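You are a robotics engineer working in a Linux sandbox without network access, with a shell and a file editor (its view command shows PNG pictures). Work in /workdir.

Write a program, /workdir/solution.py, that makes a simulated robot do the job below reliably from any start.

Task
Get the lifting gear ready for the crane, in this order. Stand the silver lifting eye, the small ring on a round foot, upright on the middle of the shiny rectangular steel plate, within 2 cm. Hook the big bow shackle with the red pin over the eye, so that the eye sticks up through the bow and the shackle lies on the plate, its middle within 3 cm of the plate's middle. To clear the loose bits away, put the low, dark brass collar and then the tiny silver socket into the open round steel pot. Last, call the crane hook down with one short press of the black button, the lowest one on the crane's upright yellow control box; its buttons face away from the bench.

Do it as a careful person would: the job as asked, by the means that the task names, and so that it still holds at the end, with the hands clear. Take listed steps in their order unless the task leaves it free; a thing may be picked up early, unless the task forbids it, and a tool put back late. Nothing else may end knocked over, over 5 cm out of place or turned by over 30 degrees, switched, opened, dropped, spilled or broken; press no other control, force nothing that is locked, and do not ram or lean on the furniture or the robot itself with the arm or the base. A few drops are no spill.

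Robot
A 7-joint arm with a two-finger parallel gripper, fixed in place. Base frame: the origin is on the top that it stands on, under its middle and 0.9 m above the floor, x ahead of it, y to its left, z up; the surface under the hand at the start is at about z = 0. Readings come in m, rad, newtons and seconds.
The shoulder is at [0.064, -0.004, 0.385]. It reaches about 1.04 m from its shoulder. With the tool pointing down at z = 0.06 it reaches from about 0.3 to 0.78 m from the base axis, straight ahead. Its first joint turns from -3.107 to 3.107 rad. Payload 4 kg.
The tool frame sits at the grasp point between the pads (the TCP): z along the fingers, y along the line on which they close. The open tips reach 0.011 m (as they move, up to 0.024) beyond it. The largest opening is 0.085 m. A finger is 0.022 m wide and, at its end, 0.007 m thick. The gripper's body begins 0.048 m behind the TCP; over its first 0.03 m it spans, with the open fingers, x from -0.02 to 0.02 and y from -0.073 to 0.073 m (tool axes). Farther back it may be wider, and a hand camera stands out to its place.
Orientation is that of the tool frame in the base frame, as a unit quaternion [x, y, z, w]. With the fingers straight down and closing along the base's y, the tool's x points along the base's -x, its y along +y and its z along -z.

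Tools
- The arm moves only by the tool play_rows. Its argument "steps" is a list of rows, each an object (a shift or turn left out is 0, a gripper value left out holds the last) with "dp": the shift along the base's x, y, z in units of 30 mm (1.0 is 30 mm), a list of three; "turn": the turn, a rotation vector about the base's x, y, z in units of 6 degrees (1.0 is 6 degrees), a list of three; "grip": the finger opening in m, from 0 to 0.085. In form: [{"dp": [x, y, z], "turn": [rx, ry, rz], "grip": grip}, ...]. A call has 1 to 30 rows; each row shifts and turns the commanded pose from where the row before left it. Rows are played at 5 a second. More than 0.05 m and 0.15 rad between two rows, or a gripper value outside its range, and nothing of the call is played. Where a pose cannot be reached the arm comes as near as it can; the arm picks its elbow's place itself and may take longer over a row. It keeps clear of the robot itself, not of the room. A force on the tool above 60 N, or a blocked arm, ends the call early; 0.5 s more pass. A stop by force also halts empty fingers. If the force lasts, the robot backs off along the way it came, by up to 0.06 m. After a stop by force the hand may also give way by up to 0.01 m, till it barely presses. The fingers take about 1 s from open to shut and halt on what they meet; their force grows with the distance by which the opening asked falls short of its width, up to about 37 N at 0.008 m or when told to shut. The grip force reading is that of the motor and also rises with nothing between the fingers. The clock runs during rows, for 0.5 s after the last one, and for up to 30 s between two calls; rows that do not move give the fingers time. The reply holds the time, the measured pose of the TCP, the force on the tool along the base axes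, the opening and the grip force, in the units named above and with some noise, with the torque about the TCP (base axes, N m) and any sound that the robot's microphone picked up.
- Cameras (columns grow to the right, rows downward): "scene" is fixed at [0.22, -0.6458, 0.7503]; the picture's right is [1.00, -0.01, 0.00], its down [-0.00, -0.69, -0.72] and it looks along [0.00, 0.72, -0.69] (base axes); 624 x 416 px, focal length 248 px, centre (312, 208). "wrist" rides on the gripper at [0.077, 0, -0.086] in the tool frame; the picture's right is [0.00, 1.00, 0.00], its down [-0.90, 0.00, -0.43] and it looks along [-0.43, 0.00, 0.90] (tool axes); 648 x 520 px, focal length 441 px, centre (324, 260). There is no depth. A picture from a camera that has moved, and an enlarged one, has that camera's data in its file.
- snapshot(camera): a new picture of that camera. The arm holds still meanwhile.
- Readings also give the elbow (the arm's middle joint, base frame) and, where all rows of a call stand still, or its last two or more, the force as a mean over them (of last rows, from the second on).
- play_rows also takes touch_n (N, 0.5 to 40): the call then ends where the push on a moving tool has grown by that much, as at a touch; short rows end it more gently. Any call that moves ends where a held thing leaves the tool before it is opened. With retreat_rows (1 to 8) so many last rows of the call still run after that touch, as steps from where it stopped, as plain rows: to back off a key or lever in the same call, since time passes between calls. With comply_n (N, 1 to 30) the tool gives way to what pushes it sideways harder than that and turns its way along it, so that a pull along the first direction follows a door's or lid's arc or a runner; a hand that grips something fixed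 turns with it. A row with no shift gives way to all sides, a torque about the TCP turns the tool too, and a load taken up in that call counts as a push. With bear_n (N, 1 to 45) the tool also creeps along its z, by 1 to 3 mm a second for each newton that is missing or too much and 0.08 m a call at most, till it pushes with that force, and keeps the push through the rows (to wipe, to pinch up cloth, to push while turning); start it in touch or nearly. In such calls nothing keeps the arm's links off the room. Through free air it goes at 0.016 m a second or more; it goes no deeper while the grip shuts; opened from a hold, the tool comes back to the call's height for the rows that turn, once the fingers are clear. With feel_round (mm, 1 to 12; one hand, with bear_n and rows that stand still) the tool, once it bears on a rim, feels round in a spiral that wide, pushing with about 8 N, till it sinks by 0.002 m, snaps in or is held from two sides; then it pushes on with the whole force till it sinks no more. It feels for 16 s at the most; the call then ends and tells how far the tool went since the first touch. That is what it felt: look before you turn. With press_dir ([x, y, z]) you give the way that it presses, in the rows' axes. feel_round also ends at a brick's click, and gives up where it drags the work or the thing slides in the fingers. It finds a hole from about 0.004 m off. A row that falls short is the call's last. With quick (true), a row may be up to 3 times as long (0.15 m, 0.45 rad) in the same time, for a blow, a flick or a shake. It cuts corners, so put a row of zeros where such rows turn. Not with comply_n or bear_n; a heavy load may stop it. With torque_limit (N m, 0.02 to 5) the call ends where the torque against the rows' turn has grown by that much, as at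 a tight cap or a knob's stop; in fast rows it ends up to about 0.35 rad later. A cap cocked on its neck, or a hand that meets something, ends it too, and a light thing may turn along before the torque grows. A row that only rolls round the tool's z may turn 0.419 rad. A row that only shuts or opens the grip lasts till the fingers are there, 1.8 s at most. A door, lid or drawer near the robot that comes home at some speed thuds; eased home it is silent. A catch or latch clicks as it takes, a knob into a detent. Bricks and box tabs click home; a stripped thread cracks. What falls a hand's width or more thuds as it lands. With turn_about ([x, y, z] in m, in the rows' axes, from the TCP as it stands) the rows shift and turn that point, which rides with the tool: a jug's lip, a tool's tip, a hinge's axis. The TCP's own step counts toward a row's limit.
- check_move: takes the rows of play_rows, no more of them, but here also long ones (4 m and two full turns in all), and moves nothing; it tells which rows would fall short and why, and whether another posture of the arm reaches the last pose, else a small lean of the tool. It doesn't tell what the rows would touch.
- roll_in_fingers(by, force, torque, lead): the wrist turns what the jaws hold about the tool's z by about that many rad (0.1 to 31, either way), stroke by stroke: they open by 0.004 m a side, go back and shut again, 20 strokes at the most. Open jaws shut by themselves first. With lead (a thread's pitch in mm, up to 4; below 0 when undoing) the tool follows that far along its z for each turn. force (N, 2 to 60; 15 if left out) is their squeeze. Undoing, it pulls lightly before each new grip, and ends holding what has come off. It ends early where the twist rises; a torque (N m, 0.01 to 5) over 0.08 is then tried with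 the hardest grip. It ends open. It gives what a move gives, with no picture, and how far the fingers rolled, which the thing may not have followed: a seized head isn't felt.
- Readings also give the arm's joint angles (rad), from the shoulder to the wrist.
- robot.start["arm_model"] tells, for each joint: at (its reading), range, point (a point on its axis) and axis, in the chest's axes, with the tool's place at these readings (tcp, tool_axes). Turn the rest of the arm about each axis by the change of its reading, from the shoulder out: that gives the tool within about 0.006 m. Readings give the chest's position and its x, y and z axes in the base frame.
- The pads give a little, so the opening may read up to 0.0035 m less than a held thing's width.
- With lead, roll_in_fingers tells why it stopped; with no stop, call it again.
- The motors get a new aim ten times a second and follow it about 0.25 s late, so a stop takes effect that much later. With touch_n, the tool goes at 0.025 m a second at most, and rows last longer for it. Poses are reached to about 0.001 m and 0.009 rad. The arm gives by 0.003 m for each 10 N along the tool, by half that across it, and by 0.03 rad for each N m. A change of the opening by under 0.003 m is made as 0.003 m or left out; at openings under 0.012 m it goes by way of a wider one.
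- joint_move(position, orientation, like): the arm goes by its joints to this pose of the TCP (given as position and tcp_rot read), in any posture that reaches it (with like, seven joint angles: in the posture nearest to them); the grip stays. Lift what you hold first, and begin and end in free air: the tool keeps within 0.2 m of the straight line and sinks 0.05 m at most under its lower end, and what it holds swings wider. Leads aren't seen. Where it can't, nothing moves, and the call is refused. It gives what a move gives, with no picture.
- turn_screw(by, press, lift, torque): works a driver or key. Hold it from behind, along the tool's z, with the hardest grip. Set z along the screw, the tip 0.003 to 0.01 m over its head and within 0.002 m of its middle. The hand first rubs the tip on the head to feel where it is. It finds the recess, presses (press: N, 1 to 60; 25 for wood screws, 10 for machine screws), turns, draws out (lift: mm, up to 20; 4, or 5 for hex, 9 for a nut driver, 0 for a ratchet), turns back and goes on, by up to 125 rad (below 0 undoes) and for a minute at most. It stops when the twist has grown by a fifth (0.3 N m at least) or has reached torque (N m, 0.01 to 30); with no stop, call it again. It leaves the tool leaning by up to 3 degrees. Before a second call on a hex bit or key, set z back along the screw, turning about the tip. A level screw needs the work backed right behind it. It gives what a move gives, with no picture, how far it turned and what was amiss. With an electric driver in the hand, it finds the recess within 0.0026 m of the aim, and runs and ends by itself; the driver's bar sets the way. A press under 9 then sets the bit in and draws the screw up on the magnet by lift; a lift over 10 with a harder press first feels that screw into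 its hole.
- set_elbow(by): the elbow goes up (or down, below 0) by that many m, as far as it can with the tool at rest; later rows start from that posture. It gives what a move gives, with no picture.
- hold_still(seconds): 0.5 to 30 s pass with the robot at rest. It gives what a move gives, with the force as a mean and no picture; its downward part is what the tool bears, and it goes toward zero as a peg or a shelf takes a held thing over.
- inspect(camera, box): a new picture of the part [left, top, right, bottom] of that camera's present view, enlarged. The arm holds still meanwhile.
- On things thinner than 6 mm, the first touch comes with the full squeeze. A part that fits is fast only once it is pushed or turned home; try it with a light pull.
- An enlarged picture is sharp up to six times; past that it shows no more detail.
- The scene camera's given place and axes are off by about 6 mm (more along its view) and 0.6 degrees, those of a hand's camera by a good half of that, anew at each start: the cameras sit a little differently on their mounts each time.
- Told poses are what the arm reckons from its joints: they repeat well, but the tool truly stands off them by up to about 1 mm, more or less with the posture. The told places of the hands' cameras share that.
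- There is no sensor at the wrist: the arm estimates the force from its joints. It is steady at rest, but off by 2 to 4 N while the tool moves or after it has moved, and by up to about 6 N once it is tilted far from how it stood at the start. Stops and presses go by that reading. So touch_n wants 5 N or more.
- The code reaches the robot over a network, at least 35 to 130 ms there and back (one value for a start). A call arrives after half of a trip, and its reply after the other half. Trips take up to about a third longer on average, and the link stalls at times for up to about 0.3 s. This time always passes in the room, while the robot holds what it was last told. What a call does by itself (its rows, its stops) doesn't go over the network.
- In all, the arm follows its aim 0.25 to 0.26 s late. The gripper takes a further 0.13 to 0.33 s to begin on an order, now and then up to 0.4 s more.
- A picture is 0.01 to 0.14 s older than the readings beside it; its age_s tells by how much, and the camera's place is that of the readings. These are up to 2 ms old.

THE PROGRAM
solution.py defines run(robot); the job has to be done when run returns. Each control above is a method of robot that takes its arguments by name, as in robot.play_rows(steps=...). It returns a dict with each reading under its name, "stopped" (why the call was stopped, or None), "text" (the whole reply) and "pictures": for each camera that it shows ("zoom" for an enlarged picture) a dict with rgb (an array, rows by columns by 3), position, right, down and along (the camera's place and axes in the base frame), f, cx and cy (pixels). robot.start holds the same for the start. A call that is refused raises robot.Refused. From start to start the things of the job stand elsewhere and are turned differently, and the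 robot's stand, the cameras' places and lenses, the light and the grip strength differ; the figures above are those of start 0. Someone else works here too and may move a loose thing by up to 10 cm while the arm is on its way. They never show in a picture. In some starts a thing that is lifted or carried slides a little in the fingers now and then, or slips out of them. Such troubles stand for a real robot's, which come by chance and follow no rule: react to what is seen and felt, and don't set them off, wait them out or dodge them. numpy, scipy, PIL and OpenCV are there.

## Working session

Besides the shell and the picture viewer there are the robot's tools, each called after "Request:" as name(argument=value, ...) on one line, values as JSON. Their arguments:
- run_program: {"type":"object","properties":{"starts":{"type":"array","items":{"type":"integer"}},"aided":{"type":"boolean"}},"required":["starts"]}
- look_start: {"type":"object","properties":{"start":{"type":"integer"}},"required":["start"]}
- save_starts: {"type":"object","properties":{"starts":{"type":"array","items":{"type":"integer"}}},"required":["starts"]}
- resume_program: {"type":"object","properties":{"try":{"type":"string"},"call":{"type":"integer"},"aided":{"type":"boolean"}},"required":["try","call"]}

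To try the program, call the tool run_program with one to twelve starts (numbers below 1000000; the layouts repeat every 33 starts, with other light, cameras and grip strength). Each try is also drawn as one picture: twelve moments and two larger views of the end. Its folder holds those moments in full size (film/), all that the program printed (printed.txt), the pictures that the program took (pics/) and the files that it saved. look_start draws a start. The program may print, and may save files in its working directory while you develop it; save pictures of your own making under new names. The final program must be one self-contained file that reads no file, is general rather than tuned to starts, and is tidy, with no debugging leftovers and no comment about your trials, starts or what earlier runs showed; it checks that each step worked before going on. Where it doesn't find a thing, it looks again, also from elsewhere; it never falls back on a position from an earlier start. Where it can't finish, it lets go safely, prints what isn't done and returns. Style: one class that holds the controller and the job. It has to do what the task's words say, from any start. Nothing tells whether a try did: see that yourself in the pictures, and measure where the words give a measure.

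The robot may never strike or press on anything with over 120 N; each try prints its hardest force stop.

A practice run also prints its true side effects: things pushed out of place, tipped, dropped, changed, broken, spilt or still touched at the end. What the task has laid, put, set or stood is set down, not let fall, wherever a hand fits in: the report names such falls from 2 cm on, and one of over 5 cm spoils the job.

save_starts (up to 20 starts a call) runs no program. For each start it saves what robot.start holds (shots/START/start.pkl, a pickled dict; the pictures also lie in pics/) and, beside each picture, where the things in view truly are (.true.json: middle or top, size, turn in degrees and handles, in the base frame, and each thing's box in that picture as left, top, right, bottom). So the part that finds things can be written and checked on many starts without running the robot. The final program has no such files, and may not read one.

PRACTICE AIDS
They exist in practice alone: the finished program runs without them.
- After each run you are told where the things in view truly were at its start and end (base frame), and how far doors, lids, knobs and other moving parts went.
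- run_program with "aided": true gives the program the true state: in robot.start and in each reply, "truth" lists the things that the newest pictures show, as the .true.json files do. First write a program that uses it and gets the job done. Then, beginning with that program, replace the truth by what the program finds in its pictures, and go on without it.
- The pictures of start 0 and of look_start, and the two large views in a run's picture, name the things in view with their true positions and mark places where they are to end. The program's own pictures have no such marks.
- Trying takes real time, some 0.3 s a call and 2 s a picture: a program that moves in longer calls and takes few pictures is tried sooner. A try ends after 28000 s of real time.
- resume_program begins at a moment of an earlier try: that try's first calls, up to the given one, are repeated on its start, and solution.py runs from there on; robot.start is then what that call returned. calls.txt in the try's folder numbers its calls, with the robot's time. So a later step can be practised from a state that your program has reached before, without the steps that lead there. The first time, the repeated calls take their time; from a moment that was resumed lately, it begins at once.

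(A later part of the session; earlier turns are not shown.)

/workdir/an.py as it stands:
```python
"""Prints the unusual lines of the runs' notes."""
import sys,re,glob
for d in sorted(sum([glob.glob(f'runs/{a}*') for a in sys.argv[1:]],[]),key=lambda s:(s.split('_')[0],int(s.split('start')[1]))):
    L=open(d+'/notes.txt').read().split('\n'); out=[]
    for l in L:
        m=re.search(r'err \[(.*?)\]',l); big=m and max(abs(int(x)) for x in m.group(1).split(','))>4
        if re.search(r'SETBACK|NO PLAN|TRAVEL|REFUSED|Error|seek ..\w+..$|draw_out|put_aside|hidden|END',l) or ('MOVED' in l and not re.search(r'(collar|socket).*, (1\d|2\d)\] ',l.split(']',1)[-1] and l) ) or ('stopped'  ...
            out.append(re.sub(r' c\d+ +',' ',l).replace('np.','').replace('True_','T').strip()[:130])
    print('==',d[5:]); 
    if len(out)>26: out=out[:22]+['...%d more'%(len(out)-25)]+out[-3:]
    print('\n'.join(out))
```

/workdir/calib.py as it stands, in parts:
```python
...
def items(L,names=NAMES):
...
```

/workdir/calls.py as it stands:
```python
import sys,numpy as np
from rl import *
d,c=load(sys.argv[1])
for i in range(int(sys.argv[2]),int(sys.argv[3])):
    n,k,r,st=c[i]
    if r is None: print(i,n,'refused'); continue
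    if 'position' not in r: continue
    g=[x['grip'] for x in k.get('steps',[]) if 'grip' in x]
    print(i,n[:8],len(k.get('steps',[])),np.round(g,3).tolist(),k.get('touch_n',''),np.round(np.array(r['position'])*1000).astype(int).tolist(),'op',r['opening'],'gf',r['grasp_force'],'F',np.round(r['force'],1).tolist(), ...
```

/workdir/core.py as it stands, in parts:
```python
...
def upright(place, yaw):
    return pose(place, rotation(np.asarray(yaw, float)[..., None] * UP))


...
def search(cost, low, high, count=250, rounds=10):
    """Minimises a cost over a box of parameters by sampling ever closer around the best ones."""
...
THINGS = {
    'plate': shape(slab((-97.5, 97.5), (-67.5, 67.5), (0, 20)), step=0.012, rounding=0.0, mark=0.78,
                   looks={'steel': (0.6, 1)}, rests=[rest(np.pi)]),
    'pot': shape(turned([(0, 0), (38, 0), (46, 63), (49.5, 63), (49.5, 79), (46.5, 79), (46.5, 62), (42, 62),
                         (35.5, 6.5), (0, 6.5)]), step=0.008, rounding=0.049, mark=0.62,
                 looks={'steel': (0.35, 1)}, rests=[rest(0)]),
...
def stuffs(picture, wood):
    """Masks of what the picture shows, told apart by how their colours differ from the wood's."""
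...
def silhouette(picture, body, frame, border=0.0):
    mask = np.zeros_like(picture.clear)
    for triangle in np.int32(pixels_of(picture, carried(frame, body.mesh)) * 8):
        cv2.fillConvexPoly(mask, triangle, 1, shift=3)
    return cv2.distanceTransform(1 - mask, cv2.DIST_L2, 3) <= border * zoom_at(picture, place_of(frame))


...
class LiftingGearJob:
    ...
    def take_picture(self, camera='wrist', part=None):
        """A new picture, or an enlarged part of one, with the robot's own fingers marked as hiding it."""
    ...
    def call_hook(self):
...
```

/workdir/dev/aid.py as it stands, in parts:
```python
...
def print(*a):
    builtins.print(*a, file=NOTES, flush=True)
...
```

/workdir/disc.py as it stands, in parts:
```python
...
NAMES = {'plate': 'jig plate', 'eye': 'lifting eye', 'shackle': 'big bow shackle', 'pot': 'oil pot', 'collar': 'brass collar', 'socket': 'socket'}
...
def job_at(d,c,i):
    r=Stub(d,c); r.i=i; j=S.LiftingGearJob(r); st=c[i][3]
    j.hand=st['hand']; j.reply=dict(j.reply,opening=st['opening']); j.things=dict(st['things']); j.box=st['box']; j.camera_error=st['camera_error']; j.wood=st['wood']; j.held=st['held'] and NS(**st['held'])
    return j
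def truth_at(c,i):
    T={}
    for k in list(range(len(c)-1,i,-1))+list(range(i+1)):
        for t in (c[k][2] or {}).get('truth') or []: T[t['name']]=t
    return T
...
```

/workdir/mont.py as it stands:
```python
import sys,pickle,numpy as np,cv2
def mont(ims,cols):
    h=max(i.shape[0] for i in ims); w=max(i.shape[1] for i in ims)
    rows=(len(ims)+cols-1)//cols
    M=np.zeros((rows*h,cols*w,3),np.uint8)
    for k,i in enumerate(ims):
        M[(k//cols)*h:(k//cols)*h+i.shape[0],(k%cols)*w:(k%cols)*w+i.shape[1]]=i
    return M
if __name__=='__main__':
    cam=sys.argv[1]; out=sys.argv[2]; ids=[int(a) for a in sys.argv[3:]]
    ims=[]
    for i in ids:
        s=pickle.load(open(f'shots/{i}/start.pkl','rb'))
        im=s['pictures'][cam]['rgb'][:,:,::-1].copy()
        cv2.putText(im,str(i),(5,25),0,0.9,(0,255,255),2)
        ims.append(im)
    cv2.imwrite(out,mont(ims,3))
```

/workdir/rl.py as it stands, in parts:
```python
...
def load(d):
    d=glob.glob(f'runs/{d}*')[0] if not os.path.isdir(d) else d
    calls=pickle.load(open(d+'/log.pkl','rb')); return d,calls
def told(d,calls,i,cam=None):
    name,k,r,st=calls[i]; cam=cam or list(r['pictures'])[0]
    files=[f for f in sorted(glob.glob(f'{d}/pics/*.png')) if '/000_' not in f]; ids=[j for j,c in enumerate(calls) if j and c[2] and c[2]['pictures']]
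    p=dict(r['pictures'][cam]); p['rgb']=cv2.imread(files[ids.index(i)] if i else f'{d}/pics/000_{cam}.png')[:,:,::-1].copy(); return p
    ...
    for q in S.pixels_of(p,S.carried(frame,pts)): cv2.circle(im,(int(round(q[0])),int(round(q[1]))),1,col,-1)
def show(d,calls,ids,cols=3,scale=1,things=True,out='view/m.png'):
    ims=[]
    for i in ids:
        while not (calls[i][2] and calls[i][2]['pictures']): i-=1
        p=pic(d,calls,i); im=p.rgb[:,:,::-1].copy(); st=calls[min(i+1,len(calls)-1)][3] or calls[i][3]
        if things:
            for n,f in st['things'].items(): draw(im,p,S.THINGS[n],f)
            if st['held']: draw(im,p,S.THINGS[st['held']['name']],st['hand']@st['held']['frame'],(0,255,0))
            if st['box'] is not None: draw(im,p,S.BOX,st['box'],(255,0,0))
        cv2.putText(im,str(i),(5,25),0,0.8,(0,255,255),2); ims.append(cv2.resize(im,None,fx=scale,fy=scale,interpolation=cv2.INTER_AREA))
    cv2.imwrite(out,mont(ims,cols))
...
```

Request:
run_program(starts=[1986,1992,1995,1996,1997,1998,2000,2001,2002,2003,2004,2006], aided=true)

```text
start 1986: the program ran to its end; ended at 278 s after 179 calls; force stops 0; side effects: none; picture: runs/022_start1986/film.png
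truly, at the start (base frame, m): lifting eye middle [0.456, -0.227, 0.031], turned -23.0 degrees; jig plate middle [0.327, -0.342, 0.01], turned 3.0 degrees; big bow shackle middle [0.355, -0.067, 0.014], turned -135.0 degrees; brass collar middle [0.569, -0.293, 0.01], turned 53.0 degrees; oil pot middle [0.553, -0.652, 0.04], turned 147.0 degrees; socket middle [0.151, -0.293, 0.014], turned 26.0 degrees; micrometer middle [0.581, -0.053, 0.008], turned -48.0 degrees; dot marker mark button middle [0.672, -0.311, 0.059], slid to -0.0 (shut 0.0, open 0.005); dot marker stylus middle [0.778, -0.325, 0.174], slid to 0.0 (shut 0.0, open 0.058); paste tin middle [0.742, 0.007, 0.035], turned -48.0 degrees
truly, at the end (base frame, m): lifting eye middle [0.325, -0.346, 0.051], turned -3.0 degrees; jig plate middle [0.327, -0.342, 0.01], turned 3.0 degrees; big bow shackle middle [0.338, -0.346, 0.034], turned 177.0 degrees; oil pot middle [0.556, -0.654, 0.04], turned 146.0 degrees; crane hoist down button middle [0.187, -0.531, 0.16], slid to -0.0 (shut 0.0, open 0.005); crane hoist up button middle [0.187, -0.531, 0.23], slid to -0.0 (shut 0.0, open 0.005); crane emergency stop middle [0.169, -0.55, 0.31], slid to 0.0 (shut 0.0, open 0.012)
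truly, parts that move: dot marker mark button slides from 0 (shut) to 5 (open) mm: -0 at the start, -0 to -0 on the way, -0 at the end; dot marker stylus slides from 0 (shut) to 58 (open) mm: 0 at the start, 0 to 0 on the way, 0 at the end; crane emergency stop slides from 0 (shut) to 12 (open) mm: 0 at the start, 0 to 0 on the way, 0 at the end; dot marker power switch turns from 0 (shut) to 90 (open) degrees: 0 at the start, 0 to 0 on the way, 0 at the end; main bench gauge drawer slides from 0 (shut) to 400 (open) mm: 0 at the start, 0 to 0 on the way, 0 at the end; crane hoist down button slides from 0 (shut) to 5 (open) mm: -0 at the start, -0 to -0 on the way, -0 at the end; crane hoist up button slides from 0 (shut) to 5 (open) mm: -0 at the start, -0 to -0 on the way, -0 at the end

start 1992: the program ran to its end; ended at 265 s after 170 calls; force stops 0; side effects: none; picture: runs/022_start1992/film.png
truly, at the start (base frame, m): lifting eye middle [0.357, 0.202, 0.031], turned -53.0 degrees; jig plate middle [0.263, -0.25, 0.01], turned -4.0 degrees; big bow shackle middle [0.33, -0.074, 0.014], turned -90.0 degrees; brass collar middle [0.474, -0.012, 0.01], turned 122.0 degrees; oil pot middle [0.688, -0.291, 0.04], turned 11.0 degrees; socket middle [0.746, -0.139, 0.014], turned 177.0 degrees; crane hoist down button middle [0.558, -0.494, 0.16], slid to -0.0 (shut 0.0, open 0.005); dot marker mark button middle [0.745, 0.005, 0.059], slid to -0.0 (shut 0.0, open 0.005); dot marker stylus middle [0.83, 0.07, 0.174], slid to 0.0 (shut 0.0, open 0.058); micrometer middle [0.498, 0.192, 0.008], turned -3.0 degrees; crane hoist up button middle [0.558, -0.494, 0.23], slid to -0.0 (shut 0.0, open 0.005); paste tin middle [0.57, 0.28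, 0.035], turned -3.0 degrees; dot marker power switch middle [0.905, 0.02, 0.065], turned to 0.0 degrees (shut 0.0, open 90.0)
truly, at the end (base frame, m): lifting eye middle [0.264, -0.252, 0.051], turned -4.0 degrees; jig plate middle [0.263, -0.25, 0.01], turned -4.0 degrees; big bow shackle middle [0.251, -0.252, 0.034], turned -3.0 degrees; oil pot middle [0.688, -0.292, 0.04], turned 11.0 degrees; crane hoist down button middle [0.558, -0.494, 0.16], slid to -0.0 (shut 0.0, open 0.005); crane hoist up button middle [0.558, -0.494, 0.23], slid to -0.0 (shut 0.0, open 0.005); crane emergency stop middle [0.558, -0.52, 0.31], slid to 0.0 (shut 0.0, open 0.012)
truly, parts that move: crane hoist down button slides from 0 (shut) to 5 (open) mm: -0 at the start, -0 to -0 on the way, -0 at the end; dot marker mark button slides from 0 (shut) to 5 (open) mm: -0 at the start, -0 to -0 on the way, -0 at the end; dot marker stylus slides from 0 (shut) to 58 (open) mm: 0 at the start, 0 to 0 on the way, 0 at the end; crane hoist up button slides from 0 (shut) to 5 (open) mm: -0 at the start, -0 to -0 on the way, -0 at the end; dot marker power switch turns from 0 (shut) to 90 (open) degrees: 0 at the start, 0 to 0 on the way, 0 at the end; crane emergency stop slides from 0 (shut) to 12 (open) mm: 0 at the start, 0 to 0 on the way, 0 at the end; main bench gauge drawer slides from 0 (shut) to 400 (open) mm: 0 at the start, 0 to 0 on the way, 0 at the end; main bench drill drawer slides from 0 (shut) to 400 (open) mm: 0 at the start, 0 to 0 on the way, 0 at the end

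start 1995: the program ran to its end; ended at 315 s after 225 calls; force stops 0; side effects: none; picture: runs/022_start1995/film.png
truly, at the start (base frame, m): lifting eye middle [0.469, -0.043, 0.031], turned 91.0 degrees; jig plate middle [0.206, -0.22, 0.01], turned 87.0 degrees; big bow shackle middle [0.3, 0.048, 0.014], turned -90.0 degrees; brass collar middle [0.692, 0.003, 0.01], turned -3.0 degrees; oil pot middle [0.693, -0.282, 0.04], turned -176.0 degrees; socket middle [0.536, -0.285, 0.014], turned 51.0 degrees; crane hoist down button middle [0.608, -0.444, 0.16], slid to -0.0 (shut 0.0, open 0.005); micrometer middle [0.466, 0.144, 0.008], turned -3.0 degrees; dot marker mark button middle [0.795, 0.055, 0.059], slid to -0.0 (shut 0.0, open 0.005); dot marker stylus middle [0.88, 0.12, 0.174], slid to 0.0 (shut 0.0, open 0.058); crane hoist up button middle [0.608, -0.444, 0.23], slid to -0.0 (shut 0.0, open 0.005); crane emergency stop middle [0.608, -0.47, 0.31], slid to 0.0 (shut 0.0, open 0.012)
truly, at the end (base frame, m): lifting eye middle [0.207, -0.219, 0.051], turned 87.0 degrees; jig plate middle [0.206, -0.22, 0.01], turned 87.0 degrees; big bow shackle middle [0.209, -0.206, 0.034], turned -94.0 degrees; oil pot middle [0.694, -0.281, 0.04], turned -176.0 degrees; crane hoist down button middle [0.608, -0.444, 0.16], slid to -0.0 (shut 0.0, open 0.005); crane hoist up button middle [0.608, -0.444, 0.23], slid to -0.0 (shut 0.0, open 0.005); crane emergency stop middle [0.608, -0.47, 0.31], slid to 0.0 (shut 0.0, open 0.012)
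truly, parts that move: crane hoist down button slides from 0 (shut) to 5 (open) mm: -0 at the start, -0 to -0 on the way, -0 at the end; dot marker mark button slides from 0 (shut) to 5 (open) mm: -0 at the start, -0 to -0 on the way, -0 at the end; dot marker stylus slides from 0 (shut) to 58 (open) mm: 0 at the start, 0 to 0 on the way, 0 at the end; crane hoist up button slides from 0 (shut) to 5 (open) mm: -0 at the start, -0 to -0 on the way, -0 at the end; crane emergency stop slides from 0 (shut) to 12 (open) mm: 0 at the start, 0 to 0 on the way, 0 at the end; main bench gauge drawer slides from 0 (shut) to 400 (open) mm: 0 at the start, 0 to 0 on the way, 0 at the end; main bench drill drawer slides from 0 (shut) to 400 (open) mm: 0 at the start, 0 to 0 on the way, 0 at the end; dot marker power switch turns from 0 (shut) to 90 (open) degrees: 0 at the start, 0 to 0 on the way, 0 at the end

start 1996: the program ran to its end; ended at 238 s after 159 calls; force stops 0; side effects: none; picture: runs/022_start1996/film.png
truly, at the start (base frame, m): lifting eye middle [0.494, -0.041, 0.031], turned -68.0 degrees; jig plate middle [0.383, -0.259, 0.01], turned -60.0 degrees; big bow shackle middle [0.329, -0.009, 0.014], turned -135.0 degrees; brass collar middle [0.472, -0.58, 0.01], turned -152.0 degrees; oil pot middle [0.718, -0.495, 0.04], turned 102.0 degrees; socket middle [0.605, -0.408, 0.014], turned -87.0 degrees; crane hoist down button middle [0.187, -0.531, 0.16], slid to -0.0 (shut 0.0, open 0.005); micrometer middle [0.6, -0.113, 0.008], turned -48.0 degrees; dot marker mark button middle [0.672, -0.311, 0.059], slid to -0.0 (shut 0.0, open 0.005); dot marker stylus middle [0.778, -0.325, 0.174], slid to 0.0 (shut 0.0, open 0.058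); paste tin middle [0.742, 0.007, 0.035], turned -48.0 degrees
truly, at the end (base frame, m): lifting eye middle [0.381, -0.258, 0.051], turned -60.0 degrees; jig plate middle [0.383, -0.259, 0.01], turned -60.0 degrees; big bow shackle middle [0.374, -0.247, 0.034], turned -60.0 degrees; brass collar middle [0.735, -0.496, 0.016], turned -133.0 degrees; oil pot middle [0.718, -0.495, 0.04], turned 102.0 degrees; crane hoist down button middle [0.187, -0.531, 0.16], slid to -0.0 (shut 0.0, open 0.005); crane hoist up button middle [0.187, -0.531, 0.23], slid to -0.0 (shut 0.0, open 0.005); crane emergency stop middle [0.169, -0.55, 0.31], slid to 0.0 (shut 0.0, open 0.012)
truly, parts that move: crane hoist down button slides from 0 (shut) to 5 (open) mm: -0 at the start, -0 to -0 on the way, -0 at the end; dot marker mark button slides from 0 (shut) to 5 (open) mm: -0 at the start, -0 to -0 on the way, -0 at the end; dot marker stylus slides from 0 (shut) to 58 (open) mm: 0 at the start, 0 to 0 on the way, 0 at the end; crane hoist up button slides from 0 (shut) to 5 (open) mm: -0 at the start, -0 to -0 on the way, -0 at the end; crane emergency stop slides from 0 (shut) to 12 (open) mm: 0 at the start, 0 to 0 on the way, 0 at the end; dot marker power switch turns from 0 (shut) to 90 (open) degrees: 0 at the start, 0 to 0 on the way, 0 at the end; main bench gauge drawer slides from 0 (shut) to 400 (open) mm: 0 at the start, 0 to 0 on the way, 0 at the end; demagnetiser power switch turns from 0 (shut) to 90 (open) degrees: 90 at the start, 90 to 90 on the way, 90 at the end

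start 1997: the program ran to its end; ended at 283 s after 172 calls; force stops 0; side effects: none; picture: runs/022_start1997/film.png
truly, at the start (base frame, m): lifting eye middle [0.413, 0.316, 0.031], turned -36.0 degrees; jig plate middle [0.391, -0.07, 0.01], turned -6.0 degrees; big bow shackle middle [0.201, 0.233, 0.014], turned -90.0 degrees; brass collar middle [0.598, -0.096, 0.01], turned -132.0 degrees; oil pot middle [0.638, 0.13, 0.04], turned 105.0 degrees; socket middle [0.672, 0.034, 0.014], turned 163.0 degrees; crane hoist down button middle [0.508, -0.244, 0.16], slid to -0.0 (shut 0.0, open 0.005); crane emergency stop middle [0.508, -0.27, 0.31], slid to 0.0 (shut 0.0, open 0.012); crane hoist up button middle [0.508, -0.244, 0.23], slid to -0.0 (shut 0.0, open 0.005); micrometer middle [0.448, 0.244, 0.008], turned -3.0 degrees; dot marker mark button middle [0.695, 0.255, 0.059], slid to -0.0 (shut 0.0, open 0.005)
truly, at the end (base frame, m): lifting eye middle [0.392, -0.07, 0.051], turned 174.0 degrees; jig plate middle [0.391, -0.07, 0.01], turned -6.0 degrees; big bow shackle middle [0.406, -0.072, 0.034], turned 175.0 degrees; oil pot middle [0.639, 0.13, 0.04], turned 105.0 degrees; crane hoist down button middle [0.508, -0.244, 0.16], slid to -0.0 (shut 0.0, open 0.005); crane hoist up button middle [0.508, -0.244, 0.23], slid to -0.0 (shut 0.0, open 0.005); crane emergency stop middle [0.508, -0.27, 0.31], slid to 0.0 (shut 0.0, open 0.012)
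truly, parts that move: crane hoist down button slides from 0 (shut) to 5 (open) mm: -0 at the start, -0 to -0 on the way, -0 at the end; crane emergency stop slides from 0 (shut) to 12 (open) mm: 0 at the start, 0 to 0 on the way, 0 at the end; crane hoist up button slides from 0 (shut) to 5 (open) mm: -0 at the start, -0 to -0 on the way, -0 at the end; dot marker mark button slides from 0 (shut) to 5 (open) mm: -0 at the start, -0 to -0 on the way, -0 at the end; dot marker stylus slides from 0 (shut) to 58 (open) mm: 0 at the start, 0 to 0 on the way, 0 at the end; dot marker power switch turns from 0 (shut) to 90 (open) degrees: 0 at the start, 0 to 0 on the way, 0 at the end; main bench gauge drawer slides from 0 (shut) to 400 (open) mm: 0 at the start, 0 to 0 on the way, 0 at the end

start 1998: the program ran to its end; ended at 220 s after 151 calls; force stops 0; side effects: none; picture: runs/022_start1998/film.png
truly, at the start (base frame, m): lifting eye middle [0.557, 0.007, 0.031], turned 73.0 degrees; jig plate middle [0.342, -0.29, 0.01], turned 141.0 degrees; big bow shackle middle [0.422, 0.003, 0.014], turned -90.0 degrees; brass collar middle [0.533, -0.245, 0.01], turned 47.0 degrees; oil pot middle [0.792, -0.136, 0.04], turned -130.0 degrees; socket middle [0.691, -0.225, 0.014], turned 113.0 degrees; crane hoist up button middle [0.558, -0.494, 0.23], slid to -0.0 (shut 0.0, open 0.005); crane emergency stop middle [0.558, -0.52, 0.31], slid to 0.0 (shut 0.0, open 0.012)
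truly, at the end (base frame, m): lifting eye middle [0.343, -0.291, 0.051], turned -40.0 degrees; jig plate middle [0.342, -0.29, 0.01], turned 141.0 degrees; big bow shackle middle [0.352, -0.298, 0.034], turned 140.0 degrees; oil pot middle [0.794, -0.136, 0.04], turned -130.0 degrees; crane hoist up button middle [0.558, -0.494, 0.23], slid to -0.0 (shut 0.0, open 0.005); crane emergency stop middle [0.558, -0.52, 0.31], slid to 0.0 (shut 0.0, open 0.012)
truly, parts that move: crane hoist up button slides from 0 (shut) to 5 (open) mm: -0 at the start, -0 to -0 on the way, -0 at the end; crane emergency stop slides from 0 (shut) to 12 (open) mm: 0 at the start, 0 to 0 on the way, 0 at the end; crane hoist down button slides from 0 (shut) to 5 (open) mm: -0 at the start, -0 to -0 on the way, -0 at the end; dot marker mark button slides from 0 (shut) to 5 (open) mm: -0 at the start, -0 to -0 on the way, -0 at the end; dot marker stylus slides from 0 (shut) to 58 (open) mm: 0 at the start, 0 to 0 on the way, 0 at the end; dot marker power switch turns from 0 (shut) to 90 (open) degrees: 0 at the start, 0 to 0 on the way, 0 at the end; main bench gauge drawer slides from 0 (shut) to 400 (open) mm: 0 at the start, 0 to 0 on the way, 0 at the end

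start 2000: the program ran to its end; ended at 245 s after 157 calls; force stops 0; side effects: none; picture: runs/022_start2000/film.png
truly, at the start (base frame, m): lifting eye middle [0.4, 0.32, 0.031], turned -49.0 degrees; jig plate middle [0.385, 0.12, 0.01], turned -7.0 degrees; big bow shackle middle [0.098, 0.272, 0.014], turned -90.0 degrees; brass collar middle [0.789, 0.173, 0.01], turned 93.0 degrees; oil pot middle [0.636, -0.035, 0.04], turned 99.0 degrees; socket middle [0.552, 0.104, 0.014], turned 140.0 degrees
truly, at the end (base frame, m): lifting eye middle [0.383, 0.119, 0.051], turned -7.0 degrees; jig plate middle [0.385, 0.12, 0.01], turned -7.0 degrees; big bow shackle middle [0.37, 0.12, 0.034], turned -7.0 degrees; oil pot middle [0.633, -0.037, 0.04], turned 100.0 degrees; crane hoist down button middle [0.508, -0.244, 0.16], slid to -0.0 (shut 0.0, open 0.005); crane hoist up button middle [0.508, -0.244, 0.23], slid to -0.0 (shut 0.0, open 0.005); crane emergency stop middle [0.508, -0.27, 0.31], slid to 0.0 (shut 0.0, open 0.012)
truly, parts that move: dot marker mark button slides from 0 (shut) to 5 (open) mm: -0 at the start, -0 to -0 on the way, -0 at the end; crane hoist down button slides from 0 (shut) to 5 (open) mm: -0 at the start, -0 to -0 on the way, -0 at the end; crane emergency stop slides from 0 (shut) to 12 (open) mm: 0 at the start, 0 to 0 on the way, 0 at the end; crane hoist up button slides from 0 (shut) to 5 (open) mm: -0 at the start, -0 to -0 on the way, -0 at the end; dot marker stylus slides from 0 (shut) to 58 (open) mm: 0 at the start, 0 to 0 on the way, 0 at the end; dot marker power switch turns from 0 (shut) to 90 (open) degrees: 0 at the start, 0 to 0 on the way, 0 at the end

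start 2001: the program ran to its end; ended at 239 s after 157 calls; force stops 0; side effects: none; picture: runs/022_start2001/film.png
truly, at the start (base frame, m): lifting eye middle [0.554, -0.003, 0.031], turned 163.0 degrees; jig plate middle [0.427, -0.263, 0.01], turned 103.0 degrees; big bow shackle middle [0.422, 0.192, 0.014], turned -90.0 degrees; brass collar middle [0.553, -0.091, 0.01], turned 8.0 degrees; oil pot middle [0.598, -0.28, 0.04], turned -170.0 degrees; socket middle [0.887, -0.246, 0.014], turned -66.0 degrees; crane hoist down button middle [0.558, -0.444, 0.16], slid to -0.0 (shut 0.0, open 0.005); crane emergency stop middle [0.558, -0.47, 0.31], slid to 0.0 (shut 0.0, open 0.012); crane hoist up button middle [0.558, -0.444, 0.23], slid to -0.0 (shut 0.0, open 0.005)
truly, at the end (base frame, m): lifting eye middle [0.426, -0.26, 0.051], turned 103.0 degrees; jig plate middle [0.427, -0.263, 0.01], turned 103.0 degrees; big bow shackle middle [0.423, -0.249, 0.034], turned -77.0 degrees; oil pot middle [0.598, -0.28, 0.04], turned -170.0 degrees; crane hoist down button middle [0.558, -0.444, 0.16], slid to -0.0 (shut 0.0, open 0.005); crane hoist up button middle [0.558, -0.444, 0.23], slid to -0.0 (shut 0.0, open 0.005); crane emergency stop middle [0.558, -0.47, 0.31], slid to 0.0 (shut 0.0, open 0.012)
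truly, parts that move: crane hoist down button slides from 0 (shut) to 5 (open) mm: -0 at the start, -0 to -0 on the way, -0 at the end; crane emergency stop slides from 0 (shut) to 12 (open) mm: 0 at the start, 0 to 0 on the way, 0 at the end; crane hoist up button slides from 0 (shut) to 5 (open) mm: -0 at the start, -0 to -0 on the way, -0 at the end; dot marker mark button slides from 0 (shut) to 5 (open) mm: -0 at the start, -0 to -0 on the way, -0 at the end; dot marker stylus slides from 0 (shut) to 58 (open) mm: 0 at the start, 0 to 0 on the way, 0 at the end; dot marker power switch turns from 0 (shut) to 90 (open) degrees: 0 at the start, 0 to 0 on the way, 0 at the end; main bench gauge drawer slides from 0 (shut) to 400 (open) mm: 0 at the start, 0 to 0 on the way, 0 at the end

start 2002: the program ran to its end; ended at 276 s after 172 calls; force stops 0; side effects: none; picture: runs/022_start2002/film.png
truly, at the start (base frame, m): lifting eye middle [0.523, -0.056, 0.031], turned 156.0 degrees; jig plate middle [0.37, -0.2, 0.01], turned 160.0 degrees; big bow shackle middle [0.317, -0.001, 0.014], turned -90.0 degrees; brass collar middle [0.753, -0.079, 0.01], turned -76.0 degrees; oil pot middle [0.818, -0.242, 0.04], turned 175.0 degrees; socket middle [0.804, -0.143, 0.014], turned 96.0 degrees; crane hoist down button middle [0.558, -0.494, 0.16], slid to -0.0 (shut 0.0, open 0.005); crane emergency stop middle [0.558, -0.52, 0.31], slid to 0.0 (shut 0.0, open 0.012); crane hoist up button middle [0.558, -0.494, 0.23], slid to -0.0 (shut 0.0, open 0.005)
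truly, at the end (base frame, m): lifting eye middle [0.372, -0.201, 0.051], turned 160.0 degrees; jig plate middle [0.37, -0.2, 0.01], turned 160.0 degrees; big bow shackle middle [0.385, -0.206, 0.034], turned 160.0 degrees; oil pot middle [0.821, -0.242, 0.04], turned 174.0 degrees; crane hoist down button middle [0.558, -0.494, 0.16], slid to -0.0 (shut 0.0, open 0.005); crane hoist up button middle [0.558, -0.494, 0.23], slid to -0.0 (shut 0.0, open 0.005); crane emergency stop middle [0.558, -0.52, 0.31], slid to 0.0 (shut 0.0, open 0.012)
truly, parts that move: crane hoist down button slides from 0 (shut) to 5 (open) mm: -0 at the start, -0 to -0 on the way, -0 at the end; crane emergency stop slides from 0 (shut) to 12 (open) mm: 0 at the start, 0 to 0 on the way, 0 at the end; crane hoist up button slides from 0 (shut) to 5 (open) mm: -0 at the start, -0 to -0 on the way, -0 at the end; dot marker mark button slides from 0 (shut) to 5 (open) mm: -0 at the start, -0 to -0 on the way, -0 at the end; dot marker stylus slides from 0 (shut) to 58 (open) mm: 0 at the start, 0 to 0 on the way, 0 at the end; dot marker power switch turns from 0 (shut) to 90 (open) degrees: 0 at the start, 0 to 0 on the way, 0 at the end

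start 2003: the program ran to its end; ended at 289 s after 172 calls; force stops 0; side effects: none; picture: runs/022_start2003/film.png
truly, at the start (base frame, m): lifting eye middle [0.542, -0.129, 0.031], turned 13.0 degrees; jig plate middle [0.379, -0.281, 0.01], turned -49.0 degrees; big bow shackle middle [0.342, 0.008, 0.014], turned -90.0 degrees; brass collar middle [0.708, -0.342, 0.01], turned -67.0 degrees; oil pot middle [0.842, -0.329, 0.04], turned -80.0 degrees; socket middle [0.56, -0.22, 0.014], turned 134.0 degrees; crane hoist down button middle [0.558, -0.494, 0.16], slid to -0.0 (shut 0.0, open 0.005); dot marker mark button middle [0.745, 0.005, 0.059], slid to -0.0 (shut 0.0, open 0.005); micrometer middle [0.546, 0.094, 0.008], turned -3.0 degrees; dot marker stylus middle [0.83, 0.07, 0.174], slid to 0.0 (shut 0.0, open 0.058); crane hoist up button middle [0.558, -0.494, 0.23], slid to -0.0 (shut 0.0, open 0.005); crane emergency stop middle [0.558, -0.52, 0.31], slid to 0.0 (shut 0.0, open 0.012)
truly, at the end (base frame, m): lifting eye middle [0.378, -0.281, 0.051], turned -48.0 degrees; jig plate middle [0.379, -0.281, 0.01], turned -49.0 degrees; big bow shackle middle [0.369, -0.272, 0.034], turned -48.0 degrees; oil pot middle [0.847, -0.33, 0.04], turned -80.0 degrees; crane hoist down button middle [0.558, -0.494, 0.16], slid to -0.0 (shut 0.0, open 0.005); crane hoist up button middle [0.558, -0.494, 0.23], slid to -0.0 (shut 0.0, open 0.005); crane emergency stop middle [0.558, -0.52, 0.31], slid to 0.0 (shut 0.0, open 0.012)
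truly, parts that move: crane hoist down button slides from 0 (shut) to 5 (open) mm: -0 at the start, -0 to -0 on the way, -0 at the end; dot marker mark button slides from 0 (shut) to 5 (open) mm: -0 at the start, -0 to -0 on the way, -0 at the end; dot marker stylus slides from 0 (shut) to 58 (open) mm: 0 at the start, 0 to 0 on the way, 0 at the end; crane hoist up button slides from 0 (shut) to 5 (open) mm: -0 at the start, -0 to -0 on the way, -0 at the end; crane emergency stop slides from 0 (shut) to 12 (open) mm: 0 at the start, 0 to 0 on the way, 0 at the end; dot marker power switch turns from 0 (shut) to 90 (open) degrees: 0 at the start, 0 to 0 on the way, 0 at the end; main bench gauge drawer slides from 0 (shut) to 400 (open) mm: 0 at the start, 0 to 0 on the way, 0 at the end

start 2004: the program ran to its end; ended at 237 s after 159 calls; force stops 0; side effects: none; picture: runs/022_start2004/film.png
truly, at the start (base frame, m): lifting eye middle [0.455, 0.007, 0.031], turned 39.0 degrees; jig plate middle [0.369, -0.264, 0.01], turned 117.0 degrees; big bow shackle middle [0.32, 0.0, 0.014], turned -90.0 degrees; brass collar middle [0.645, 0.087, 0.01], turned -38.0 degrees; oil pot middle [0.687, -0.266, 0.04], turned -139.0 degrees; socket middle [0.816, -0.291, 0.014], turned -72.0 degrees; crane hoist down button middle [0.558, -0.494, 0.16], slid to -0.0 (shut 0.0, open 0.005); crane hoist up button middle [0.558, -0.494, 0.23], slid to -0.0 (shut 0.0, open 0.005); crane emergency stop middle [0.558, -0.52, 0.31], slid to 0.0 (shut 0.0, open 0.012)
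truly, at the end (base frame, m): lifting eye middle [0.369, -0.262, 0.051], turned -63.0 degrees; jig plate middle [0.369, -0.264, 0.01], turned 117.0 degrees; big bow shackle middle [0.364, -0.25, 0.034], turned -63.0 degrees; oil pot middle [0.687, -0.266, 0.04], turned -139.0 degrees; crane hoist down button middle [0.558, -0.494, 0.16], slid to -0.0 (shut 0.0, open 0.005); crane hoist up button middle [0.558, -0.494, 0.23], slid to -0.0 (shut 0.0, open 0.005); crane emergency stop middle [0.558, -0.52, 0.31], slid to 0.0 (shut 0.0, open 0.012)
truly, parts that move: crane hoist down button slides from 0 (shut) to 5 (open) mm: -0 at the start, -0 to -0 on the way, -0 at the end; crane hoist up button slides from 0 (shut) to 5 (open) mm: -0 at the start, -0 to -0 on the way, -0 at the end; crane emergency stop slides from 0 (shut) to 12 (open) mm: 0 at the start, 0 to 0 on the way, 0 at the end; dot marker mark button slides from 0 (shut) to 5 (open) mm: -0 at the start, -0 to -0 on the way, -0 at the end; dot marker stylus slides from 0 (shut) to 58 (open) mm: 0 at the start, 0 to 0 on the way, 0 at the end; dot marker power switch turns from 0 (shut) to 90 (open) degrees: 0 at the start, 0 to 0 on the way, 0 at the end; main bench gauge drawer slides from 0 (shut) to 400 (open) mm: 0 at the start, 0 to 0 on the way, 0 at the end

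start 2006: the program ran to its end; ended at 262 s after 164 calls; force stops 0; side effects: none; picture: runs/022_start2006/film.png
truly, at the start (base frame, m): lifting eye middle [0.33, -0.336, 0.031], turned -73.0 degrees; jig plate middle [0.015, -0.418, 0.01], turned 132.0 degrees; big bow shackle middle [0.1, -0.244, 0.014], turned -135.0 degrees; brass collar middle [0.253, -0.563, 0.01], turned -135.0 degrees; oil pot middle [0.274, -0.677, 0.04], turned 73.0 degrees; socket middle [0.356, -0.761, 0.014], turned 70.0 degrees
truly, at the end (base frame, m): lifting eye middle [0.017, -0.42, 0.051], turned -48.0 degrees; jig plate middle [0.015, -0.418, 0.01], turned 132.0 degrees; big bow shackle middle [0.024, -0.428, 0.034], turned 132.0 degrees; brass collar middle [0.269, -0.696, 0.016], turned 66.0 degrees; oil pot middle [0.275, -0.679, 0.04], turned 71.0 degrees; socket middle [0.293, -0.68, 0.02], turned -153.0 degrees; crane hoist up button middle [0.117, -0.743, 0.23], slid to -0.0 (shut 0.0, open 0.005); crane emergency stop middle [0.098, -0.762, 0.31], slid to 0.0 (shut 0.0, open 0.012)
truly, parts that move: crane emergency stop slides from 0 (shut) to 12 (open) mm: 0 at the start, 0 to 0 on the way, 0 at the end; crane hoist up button slides from 0 (shut) to 5 (open) mm: -0 at the start, -0 to -0 on the way, -0 at the end; dot marker mark button slides from 0 (shut) to 5 (open) mm: -0 at the start, -0 to -0 on the way, -0 at the end; dot marker power switch turns from 0 (shut) to 90 (open) degrees: 0 at the start, 0 to 0 on the way, 0 at the end; crane hoist down button slides from 0 (shut) to 5 (open) mm: -0 at the start, -0 to -0 on the way, -0 at the end
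```

```bash
cd /workdir; python an.py 022 | cut -c1-140; cat > fin.py <<'E'
"""Montage of each run's last look into the pot."""
import sys,glob,re,cv2,numpy as np
from rl import *
ims=[]
for d in sorted(glob.glob(f'runs/{sys.argv[1]}*'),key=lambda s:int(s.split('start')[1])):
    d,c=load(d); L=open(d+'/notes.txt').read()
    i=int(re.findall(r'(\d+) t\d+ c\d+ +confirm pot True',L)[-1])
    while not (c[i][2] and c[i][2]['pictures']): i-=1
    im=cv2.resize(told(d,c,i)['rgb'][:,:,::-1].copy(),None,fx=0.45,fy=0.45,interpolation=cv2.INTER_AREA)
    cv2.putText(im,d.split('start')[1]+(' click' if re.search(r'call_hook(?!.*call_hook).*heard[^\n]*click',L,re.S) else ' NO'),(5,20),0,0.6,(0,255,255),2); ims.append(im)
cv2.imwrite('view/m.png',mont(ims,4))
E
python fin.py 022
```

```text
== 022_start1986
19 t34 confirm socket True 0.61  leak 0.00 err [-2, 5, 0] yaw 0 tilt 0/0
43 t73 confirm plate True 0.69/0.88   err [-4, -5, 0] yaw -1 tilt 0/0
51 t88 confirm plate True 0.99/0.99   err [-2, -5, 0] yaw -1 tilt 0/0
75 t121 stopped stopped in row 10: the force on the tool changed b [-0.1, 0.6, -7.7]
99 t153 SETBACK the fingers missed the collar
179 t278 END [T, T, T, T, True]
== 022_start1992
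6 t10 box scene True 0.69 [556, -489, 0] -1.0 err [-2, 5, 0]
36 t54 MOVED lifting eye [357, 202, 31] [310, 218, 31] -53.0 0
39 t56 MOVED lifting eye [298, 221, 31] [280, 227, 31] -51.0 0
92 t142 stopped stopped in row 10: the force on the tool changed b [0.0, -0.2, -10.8]
170 t265 END [T, T, T, T, True]
== 022_start1995
6 t10 box scene True 0.63 [617, -458, 0] 0.2 err [9, -14, 0]
41 t56 stopped stopped in row 6: the held thing left the tool; th [-0.2, 0.3, -1.2]
41 t59 SETBACK the eye slipped out of the fingers
45 t64 seek ['eye']
63 t86 stopped stopped in row 12: the held thing left the tool; t [1.5, 1.0, -2.4]
63 t90 SETBACK the eye slipped out of the fingers
67 t94 seek ['eye']
172 t242 stopped stopped in row 5: the held thing left the tool; th [0.4, 0.3, -1.5]
172 t245 SETBACK the socket slipped out of the fingers
180 t250 seek ['socket']
225 t315 END [T, T, T, T, True]
== 022_start1996
6 t9 box scene True 0.62 [179, -532, 0] -44.3 err [-5, -7, 0]
80 t128 stopped stopped in row 10: the force on the tool changed b [-0.8, 0.1, -9.9]
159 t238 END [T, T, T, T, True]
== 022_start1997
22 t41 confirm shackle False 0.80 LOOKS  err [1, 2, 0] yaw -2 tilt 0/3
55 t101 NO PLAN plan_grasp
55 t101 draw_out_shackle
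55 t101 plan draw_out_shackle [0.09, 0.01, -0.18]
64 t124 plan draw_out_shackle [0.09, 0.01, -0.18]
150 t246 stopped stopped in row 14: the force on the tool changed b [-0.1, -0.5, 0.5]
172 t283 END [T, T, T, T, True]
== 022_start1998
63 t93 load shackle 0.38/0.65 [16, -1, 32] err [0, 6, -5] yaw -0 tilt 14/36 op 0.0747
151 t220 END [T, T, T, T, True]
== 022_start2000
16 t27 confirm socket False 0.55  leak 0.00 err [1, 0, 0] yaw 0 tilt 0/0
20 t35 confirm socket False 0.46   err [1, 1, 0] yaw 0 tilt 0/0
69 t119 load shackle 0.36/0.46 [16, 0, 38] err [-1, 5, -8] yaw 0 tilt 0/29 op 0.0752
71 t126 load shackle 0.44/0.44 [16, 0, 38] err [-4, 0, -7] yaw -0 tilt 8/38 op 0.0752
80 t134 stopped stopped in row 10: the force on the tool changed b [0.6, -0.2, -11.3]
157 t245 END [T, T, T, T, True]
== 022_start2001
6 t11 box scene True 0.45 [560, -449, 0] 0.8 err [2, -5, 0]
157 t239 END [T, T, T, T, True]
== 022_start2002
91 t146 stopped stopped in row 10: the force on the tool changed b [-0.5, 2.3, -12.8]
172 t276 END [T, T, T, T, True]
== 022_start2003
6 t10 box scene True 0.64 [581, -489, 0] 0.9 err [23, 5, 0]
90 t158 stopped stopped in row 10: the force on the tool changed b [-0.1, 1.2, -11.7]
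172 t289 END [T, T, T, T, True]
== 022_start2004
6 t6 box scene True 0.68 [553, -489, 0] -0.6 err [-5, 5, 0]
159 t237 END [T, T, T, T, True]
== 022_start2006
37 t66 MOVED lifting eye [330, -336, 31] [244, -307, 31] -80.0 0
74 t126 load shackle 0.36/0.70 [17, -1, 31] err [2, 2, -5] yaw -0 tilt 20/38 op 0.0747
85 t142 stopped stopped in row 10: the force on the tool changed b [1.0, 1.0, -8.5]
164 t262 END [T, T, T, T, True]
```

View /workdir/view/m.png

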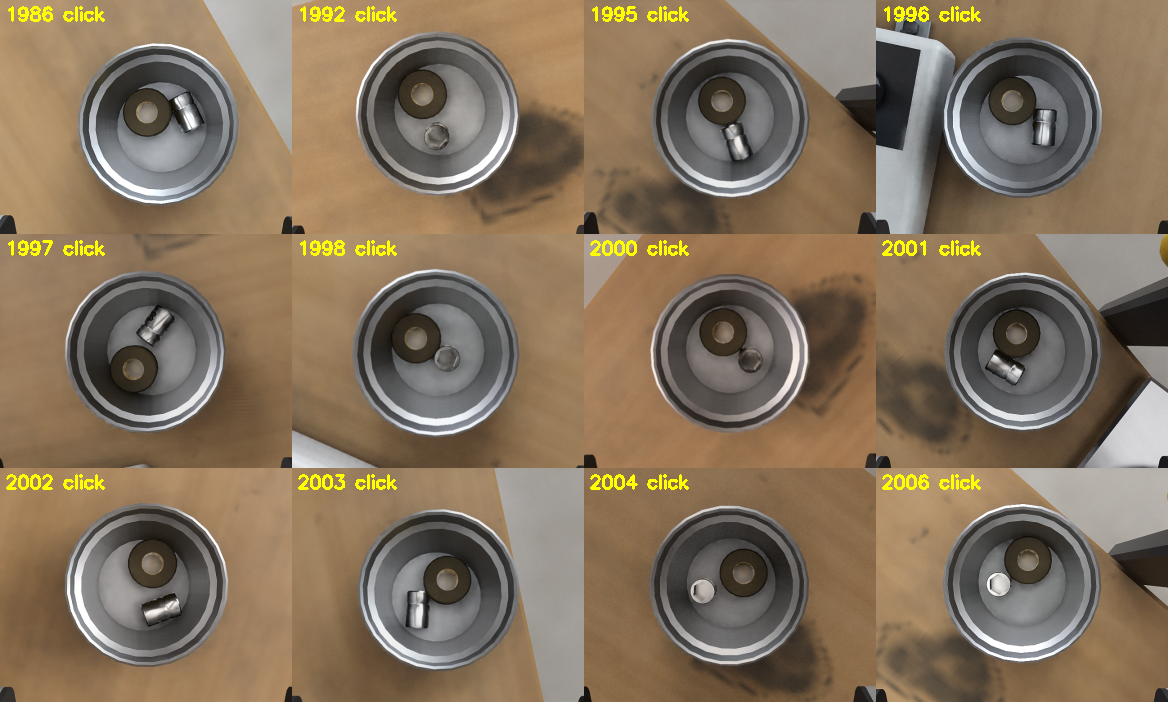

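```bash
cd /workdir; export OMP_NUM_THREADS=1 OPENBLAS_NUM_THREADS=1; awk '$1>=90 && $1<=108' runs/022_start1986/notes.txt | cut -c1-150; python calls.py runs/022_start1986 92 100; awk '$1>=62 && $1<=84' runs/022_start2000/notes.txt | cut -c1-150; awk '$1>=20 && $1<=26' runs/022_start1997/notes.txt | cut -c1-150; cat > lk.py <<'E'
import sys,re; sys.path.insert(0,'/workdir')
from disc import *
from core import *
from collections import defaultdict
R=defaultdict(list)
for d in sorted(sum([glob.glob(f'runs/{a}*') for a in sys.argv[1:]],[])):
    if not os.path.exists(d+'/log.pkl') or '021_start100' in d: continue
    d,c=load(d)
    for l in open(d+'/notes.txt'):
        m=re.match(r' *(\d+) .*confirm (\w+) (True|False .*LOOKS).* err \[(.*)\].*tilt (\d+)/(\d+)',l)
        if not m: continue
        i=int(m[1]); n=m[2]
        if n=='plate' or c[i][0]!='inspect' or i+1>=len(c) or np.linalg.norm([int(x) for x in m[4].split(',')])>8: continue
        j=job_at(d,c,i); p=j.take_picture(part=[1]); f=c[i+1][3]['things'].get(n)
        if m[3]!='True' or f is None:
            T=truth_at(c,i)[NAMES[n]]; f=upright(np.array(T['centre'])*[1,1,0],np.radians(T['yaw']))
        ins=silhouette(p,THINGS[n],f)&(p.clear>0); M=stuffs(p,j.wood)
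        if ins.sum()>100: R[n].append((d[5:],i,{k:float(M[k][ins].mean()) for k in M}))
for n,v in R.items():
    for k in THINGS[n].looks:
        s=sorted(v,key=lambda x:x[2][k]); f=lambda x:'%s:%d %.3f'%(x[0],x[1],x[2][k])
        print(n,k,THINGS[n].looks[k],len(v),'low',[f(x) for x in s[:4]],'high',[f(x) for x in s[-2:]])
E
python lk.py 020 021 022
```

```text
 91 t142 c22   confirm collar True 0.82/0.82   err [-3, -2, 0] yaw 0 tilt 0/0
 95 t144 c22   confirm collar True 0.80/0.80   err [-3, -2, 0] yaw 0 tilt 0/0
 96 t144 c22 MOVED brass collar [569, -293, 10] [621, -235, 10] 53.0 0
 99 t153 c22 SETBACK the fingers missed the collar
 99 t153 c22 recover
100 t155 c22 put_in_pot collar
100 t155 c22 look_at pot
103 t158 c23   confirm pot True 0.93/0.93   err [-3, -2, 0] yaw 0 tilt 0/0
103 t158 c23 look_at collar
106 t162 c23   confirm collar False 0.01/0.01/0.01/0.01/0.01/0.01/0.01   err [-55, -61, 0] yaw 0 tilt 0/0
107 t162 c24   confirm collar True 0.83  leak 0.02 err [-1, -4, 0] yaw 0 tilt 0/0
92 play_row 1 [0.06]  [566, -293, 128] op 0.0601 gf 0.0 F [-1.5, 0.5, 1.6]  
93 play_row 3 []  [566, -295, 84] op 0.0601 gf 0.1 F [0.3, 1.0, 2.7]  
96 play_row 5 [] 10 [566, -295, 35] op 0.0601 gf 0.0 F [0.2, 2.7, 2.6]  
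97 play_row 1 [0.0]  [566, -295, 35] op 0.0 gf 27.8 F [0.2, 2.7, 2.5]  
98 play_row 1 [0.06]  [566, -295, 35] op 0.0605 gf 0.0 F [0.2, 2.7, 2.4]  
99 play_row 6 []  [566, -293, 129] op 0.0605 gf 0.0 F [-1.6, 0.1, 1.2]  
 62 t109 c24   confirm shackle True 0.83/0.83   err [-1, 0, 0] yaw -0 tilt 0/3
 65 t111 c24   confirm shackle True 0.84/0.84   err [-1, 0, 0] yaw -0 tilt 0/3
 69 t119 c24   load shackle 0.36/0.46 [16, 0, 38] err [-1, 5, -8] yaw 0 tilt 0/29 op 0.0752
 69 t119 c24 bring eye
 69 t119 c25   plan plan_setting [-0.0, -0.0, -0.0, 1.27]
 71 t126 c26   load shackle 0.44/0.44 [16, 0, 38] err [-4, 0, -7] yaw -0 tilt 8/38 op 0.0752
 73 t126 c26   confirm eye True 0.52/0.53/0.55/0.28/0.22/0.38/0.48   err [0, 0, 0] yaw -0 tilt 0/0
 75 t129 c27   load shackle 0.43/0.72 [17, 0, 28] err [-2, 0, -1] yaw -1 tilt 22/29 op 0.0752
 77 t129 c27   confirm eye True 0.67/0.67/0.66/0.38/0.41/0.51/0.50   err [-1, 0, 0] yaw 0 tilt 0/0
 80 t134 c27 stopped stopped in row 10: the force on the tool changed b [0.6, -0.2, -11.3]
 80 t136 c27   lowered -1 [0.6, -0.2, -11.3]
 80 t136 c27 let_go
 82 t140 c27 look_at shackle eye plate
 22 t41 c12   confirm shackle False 0.80 LOOKS  err [1, 2, 0] yaw -2 tilt 0/3
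 25 t47 c15   confirm shackle True 0.82  leak 0.01 err [-1, 0, 0] yaw -1 tilt 0/3
 25 t47 c15 stand_eye
 25 t47 c15 look_at plate
shackle steel (0.5, 1) 140 low ['020_start131:73 0.800', '020_start124:13 0.811', '021_start124:13 0.812', '021_start151:72 0.813'] high ['022_start1996:85 0.924', '022_start2001:149 0.924']
shackle red (0.025, 0.2) 140 low ['022_start1997:22 0.000', '021_start151:14 0.026', '020_start121:82 0.054', '022_start1997:55 0.066'] high ['021_start143:14 0.091', '022_start1996:13 0.096']
collar steel (0, 0.4) 198 low ['020_start100:15 0.000', '020_start100:179 0.000', '020_start100:183 0.000', '020_start100:187 0.000'] high ['021_start140:123 0.082', '020_start121:165 0.189']
collar red (0, 0.1) 198 low ['020_start100:15 0.000', '020_start100:179 0.000', '020_start100:183 0.000', '020_start100:187 0.000'] high ['021_start142:95 0.000', '020_start121:134 0.000']
eye steel (0.5, 1) 353 low ['020_start100:126 0.633', '020_start100:118 0.668', '020_start100:122 0.675', '020_start100:110 0.676'] high ['022_start2004:58 1.000', '022_start2006:78 1.000']
pot steel (0.35, 1) 271 low ['022_start1986:153 0.500', '022_start1998:129 0.599', '022_start2002:147 0.633', '022_start2006:142 0.637'] high ['020_start128:139 0.996', '020_start123:123 0.997']
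socket steel (0.15, 1) 204 low ['022_start1995:16 0.331', '022_start1996:15 0.414', '020_start131:159 0.422', '020_start117:16 0.424'] high ['021_start130:159 0.981', '021_start130:155 0.985']
socket red (0, 0.1) 204 low ['020_start100:26 0.000', '020_start100:228 0.000', '020_start100:232 0.000', '020_start100:236 0.000'] high ['022_start2006:135 0.000', '022_start2006:151 0.000']
```

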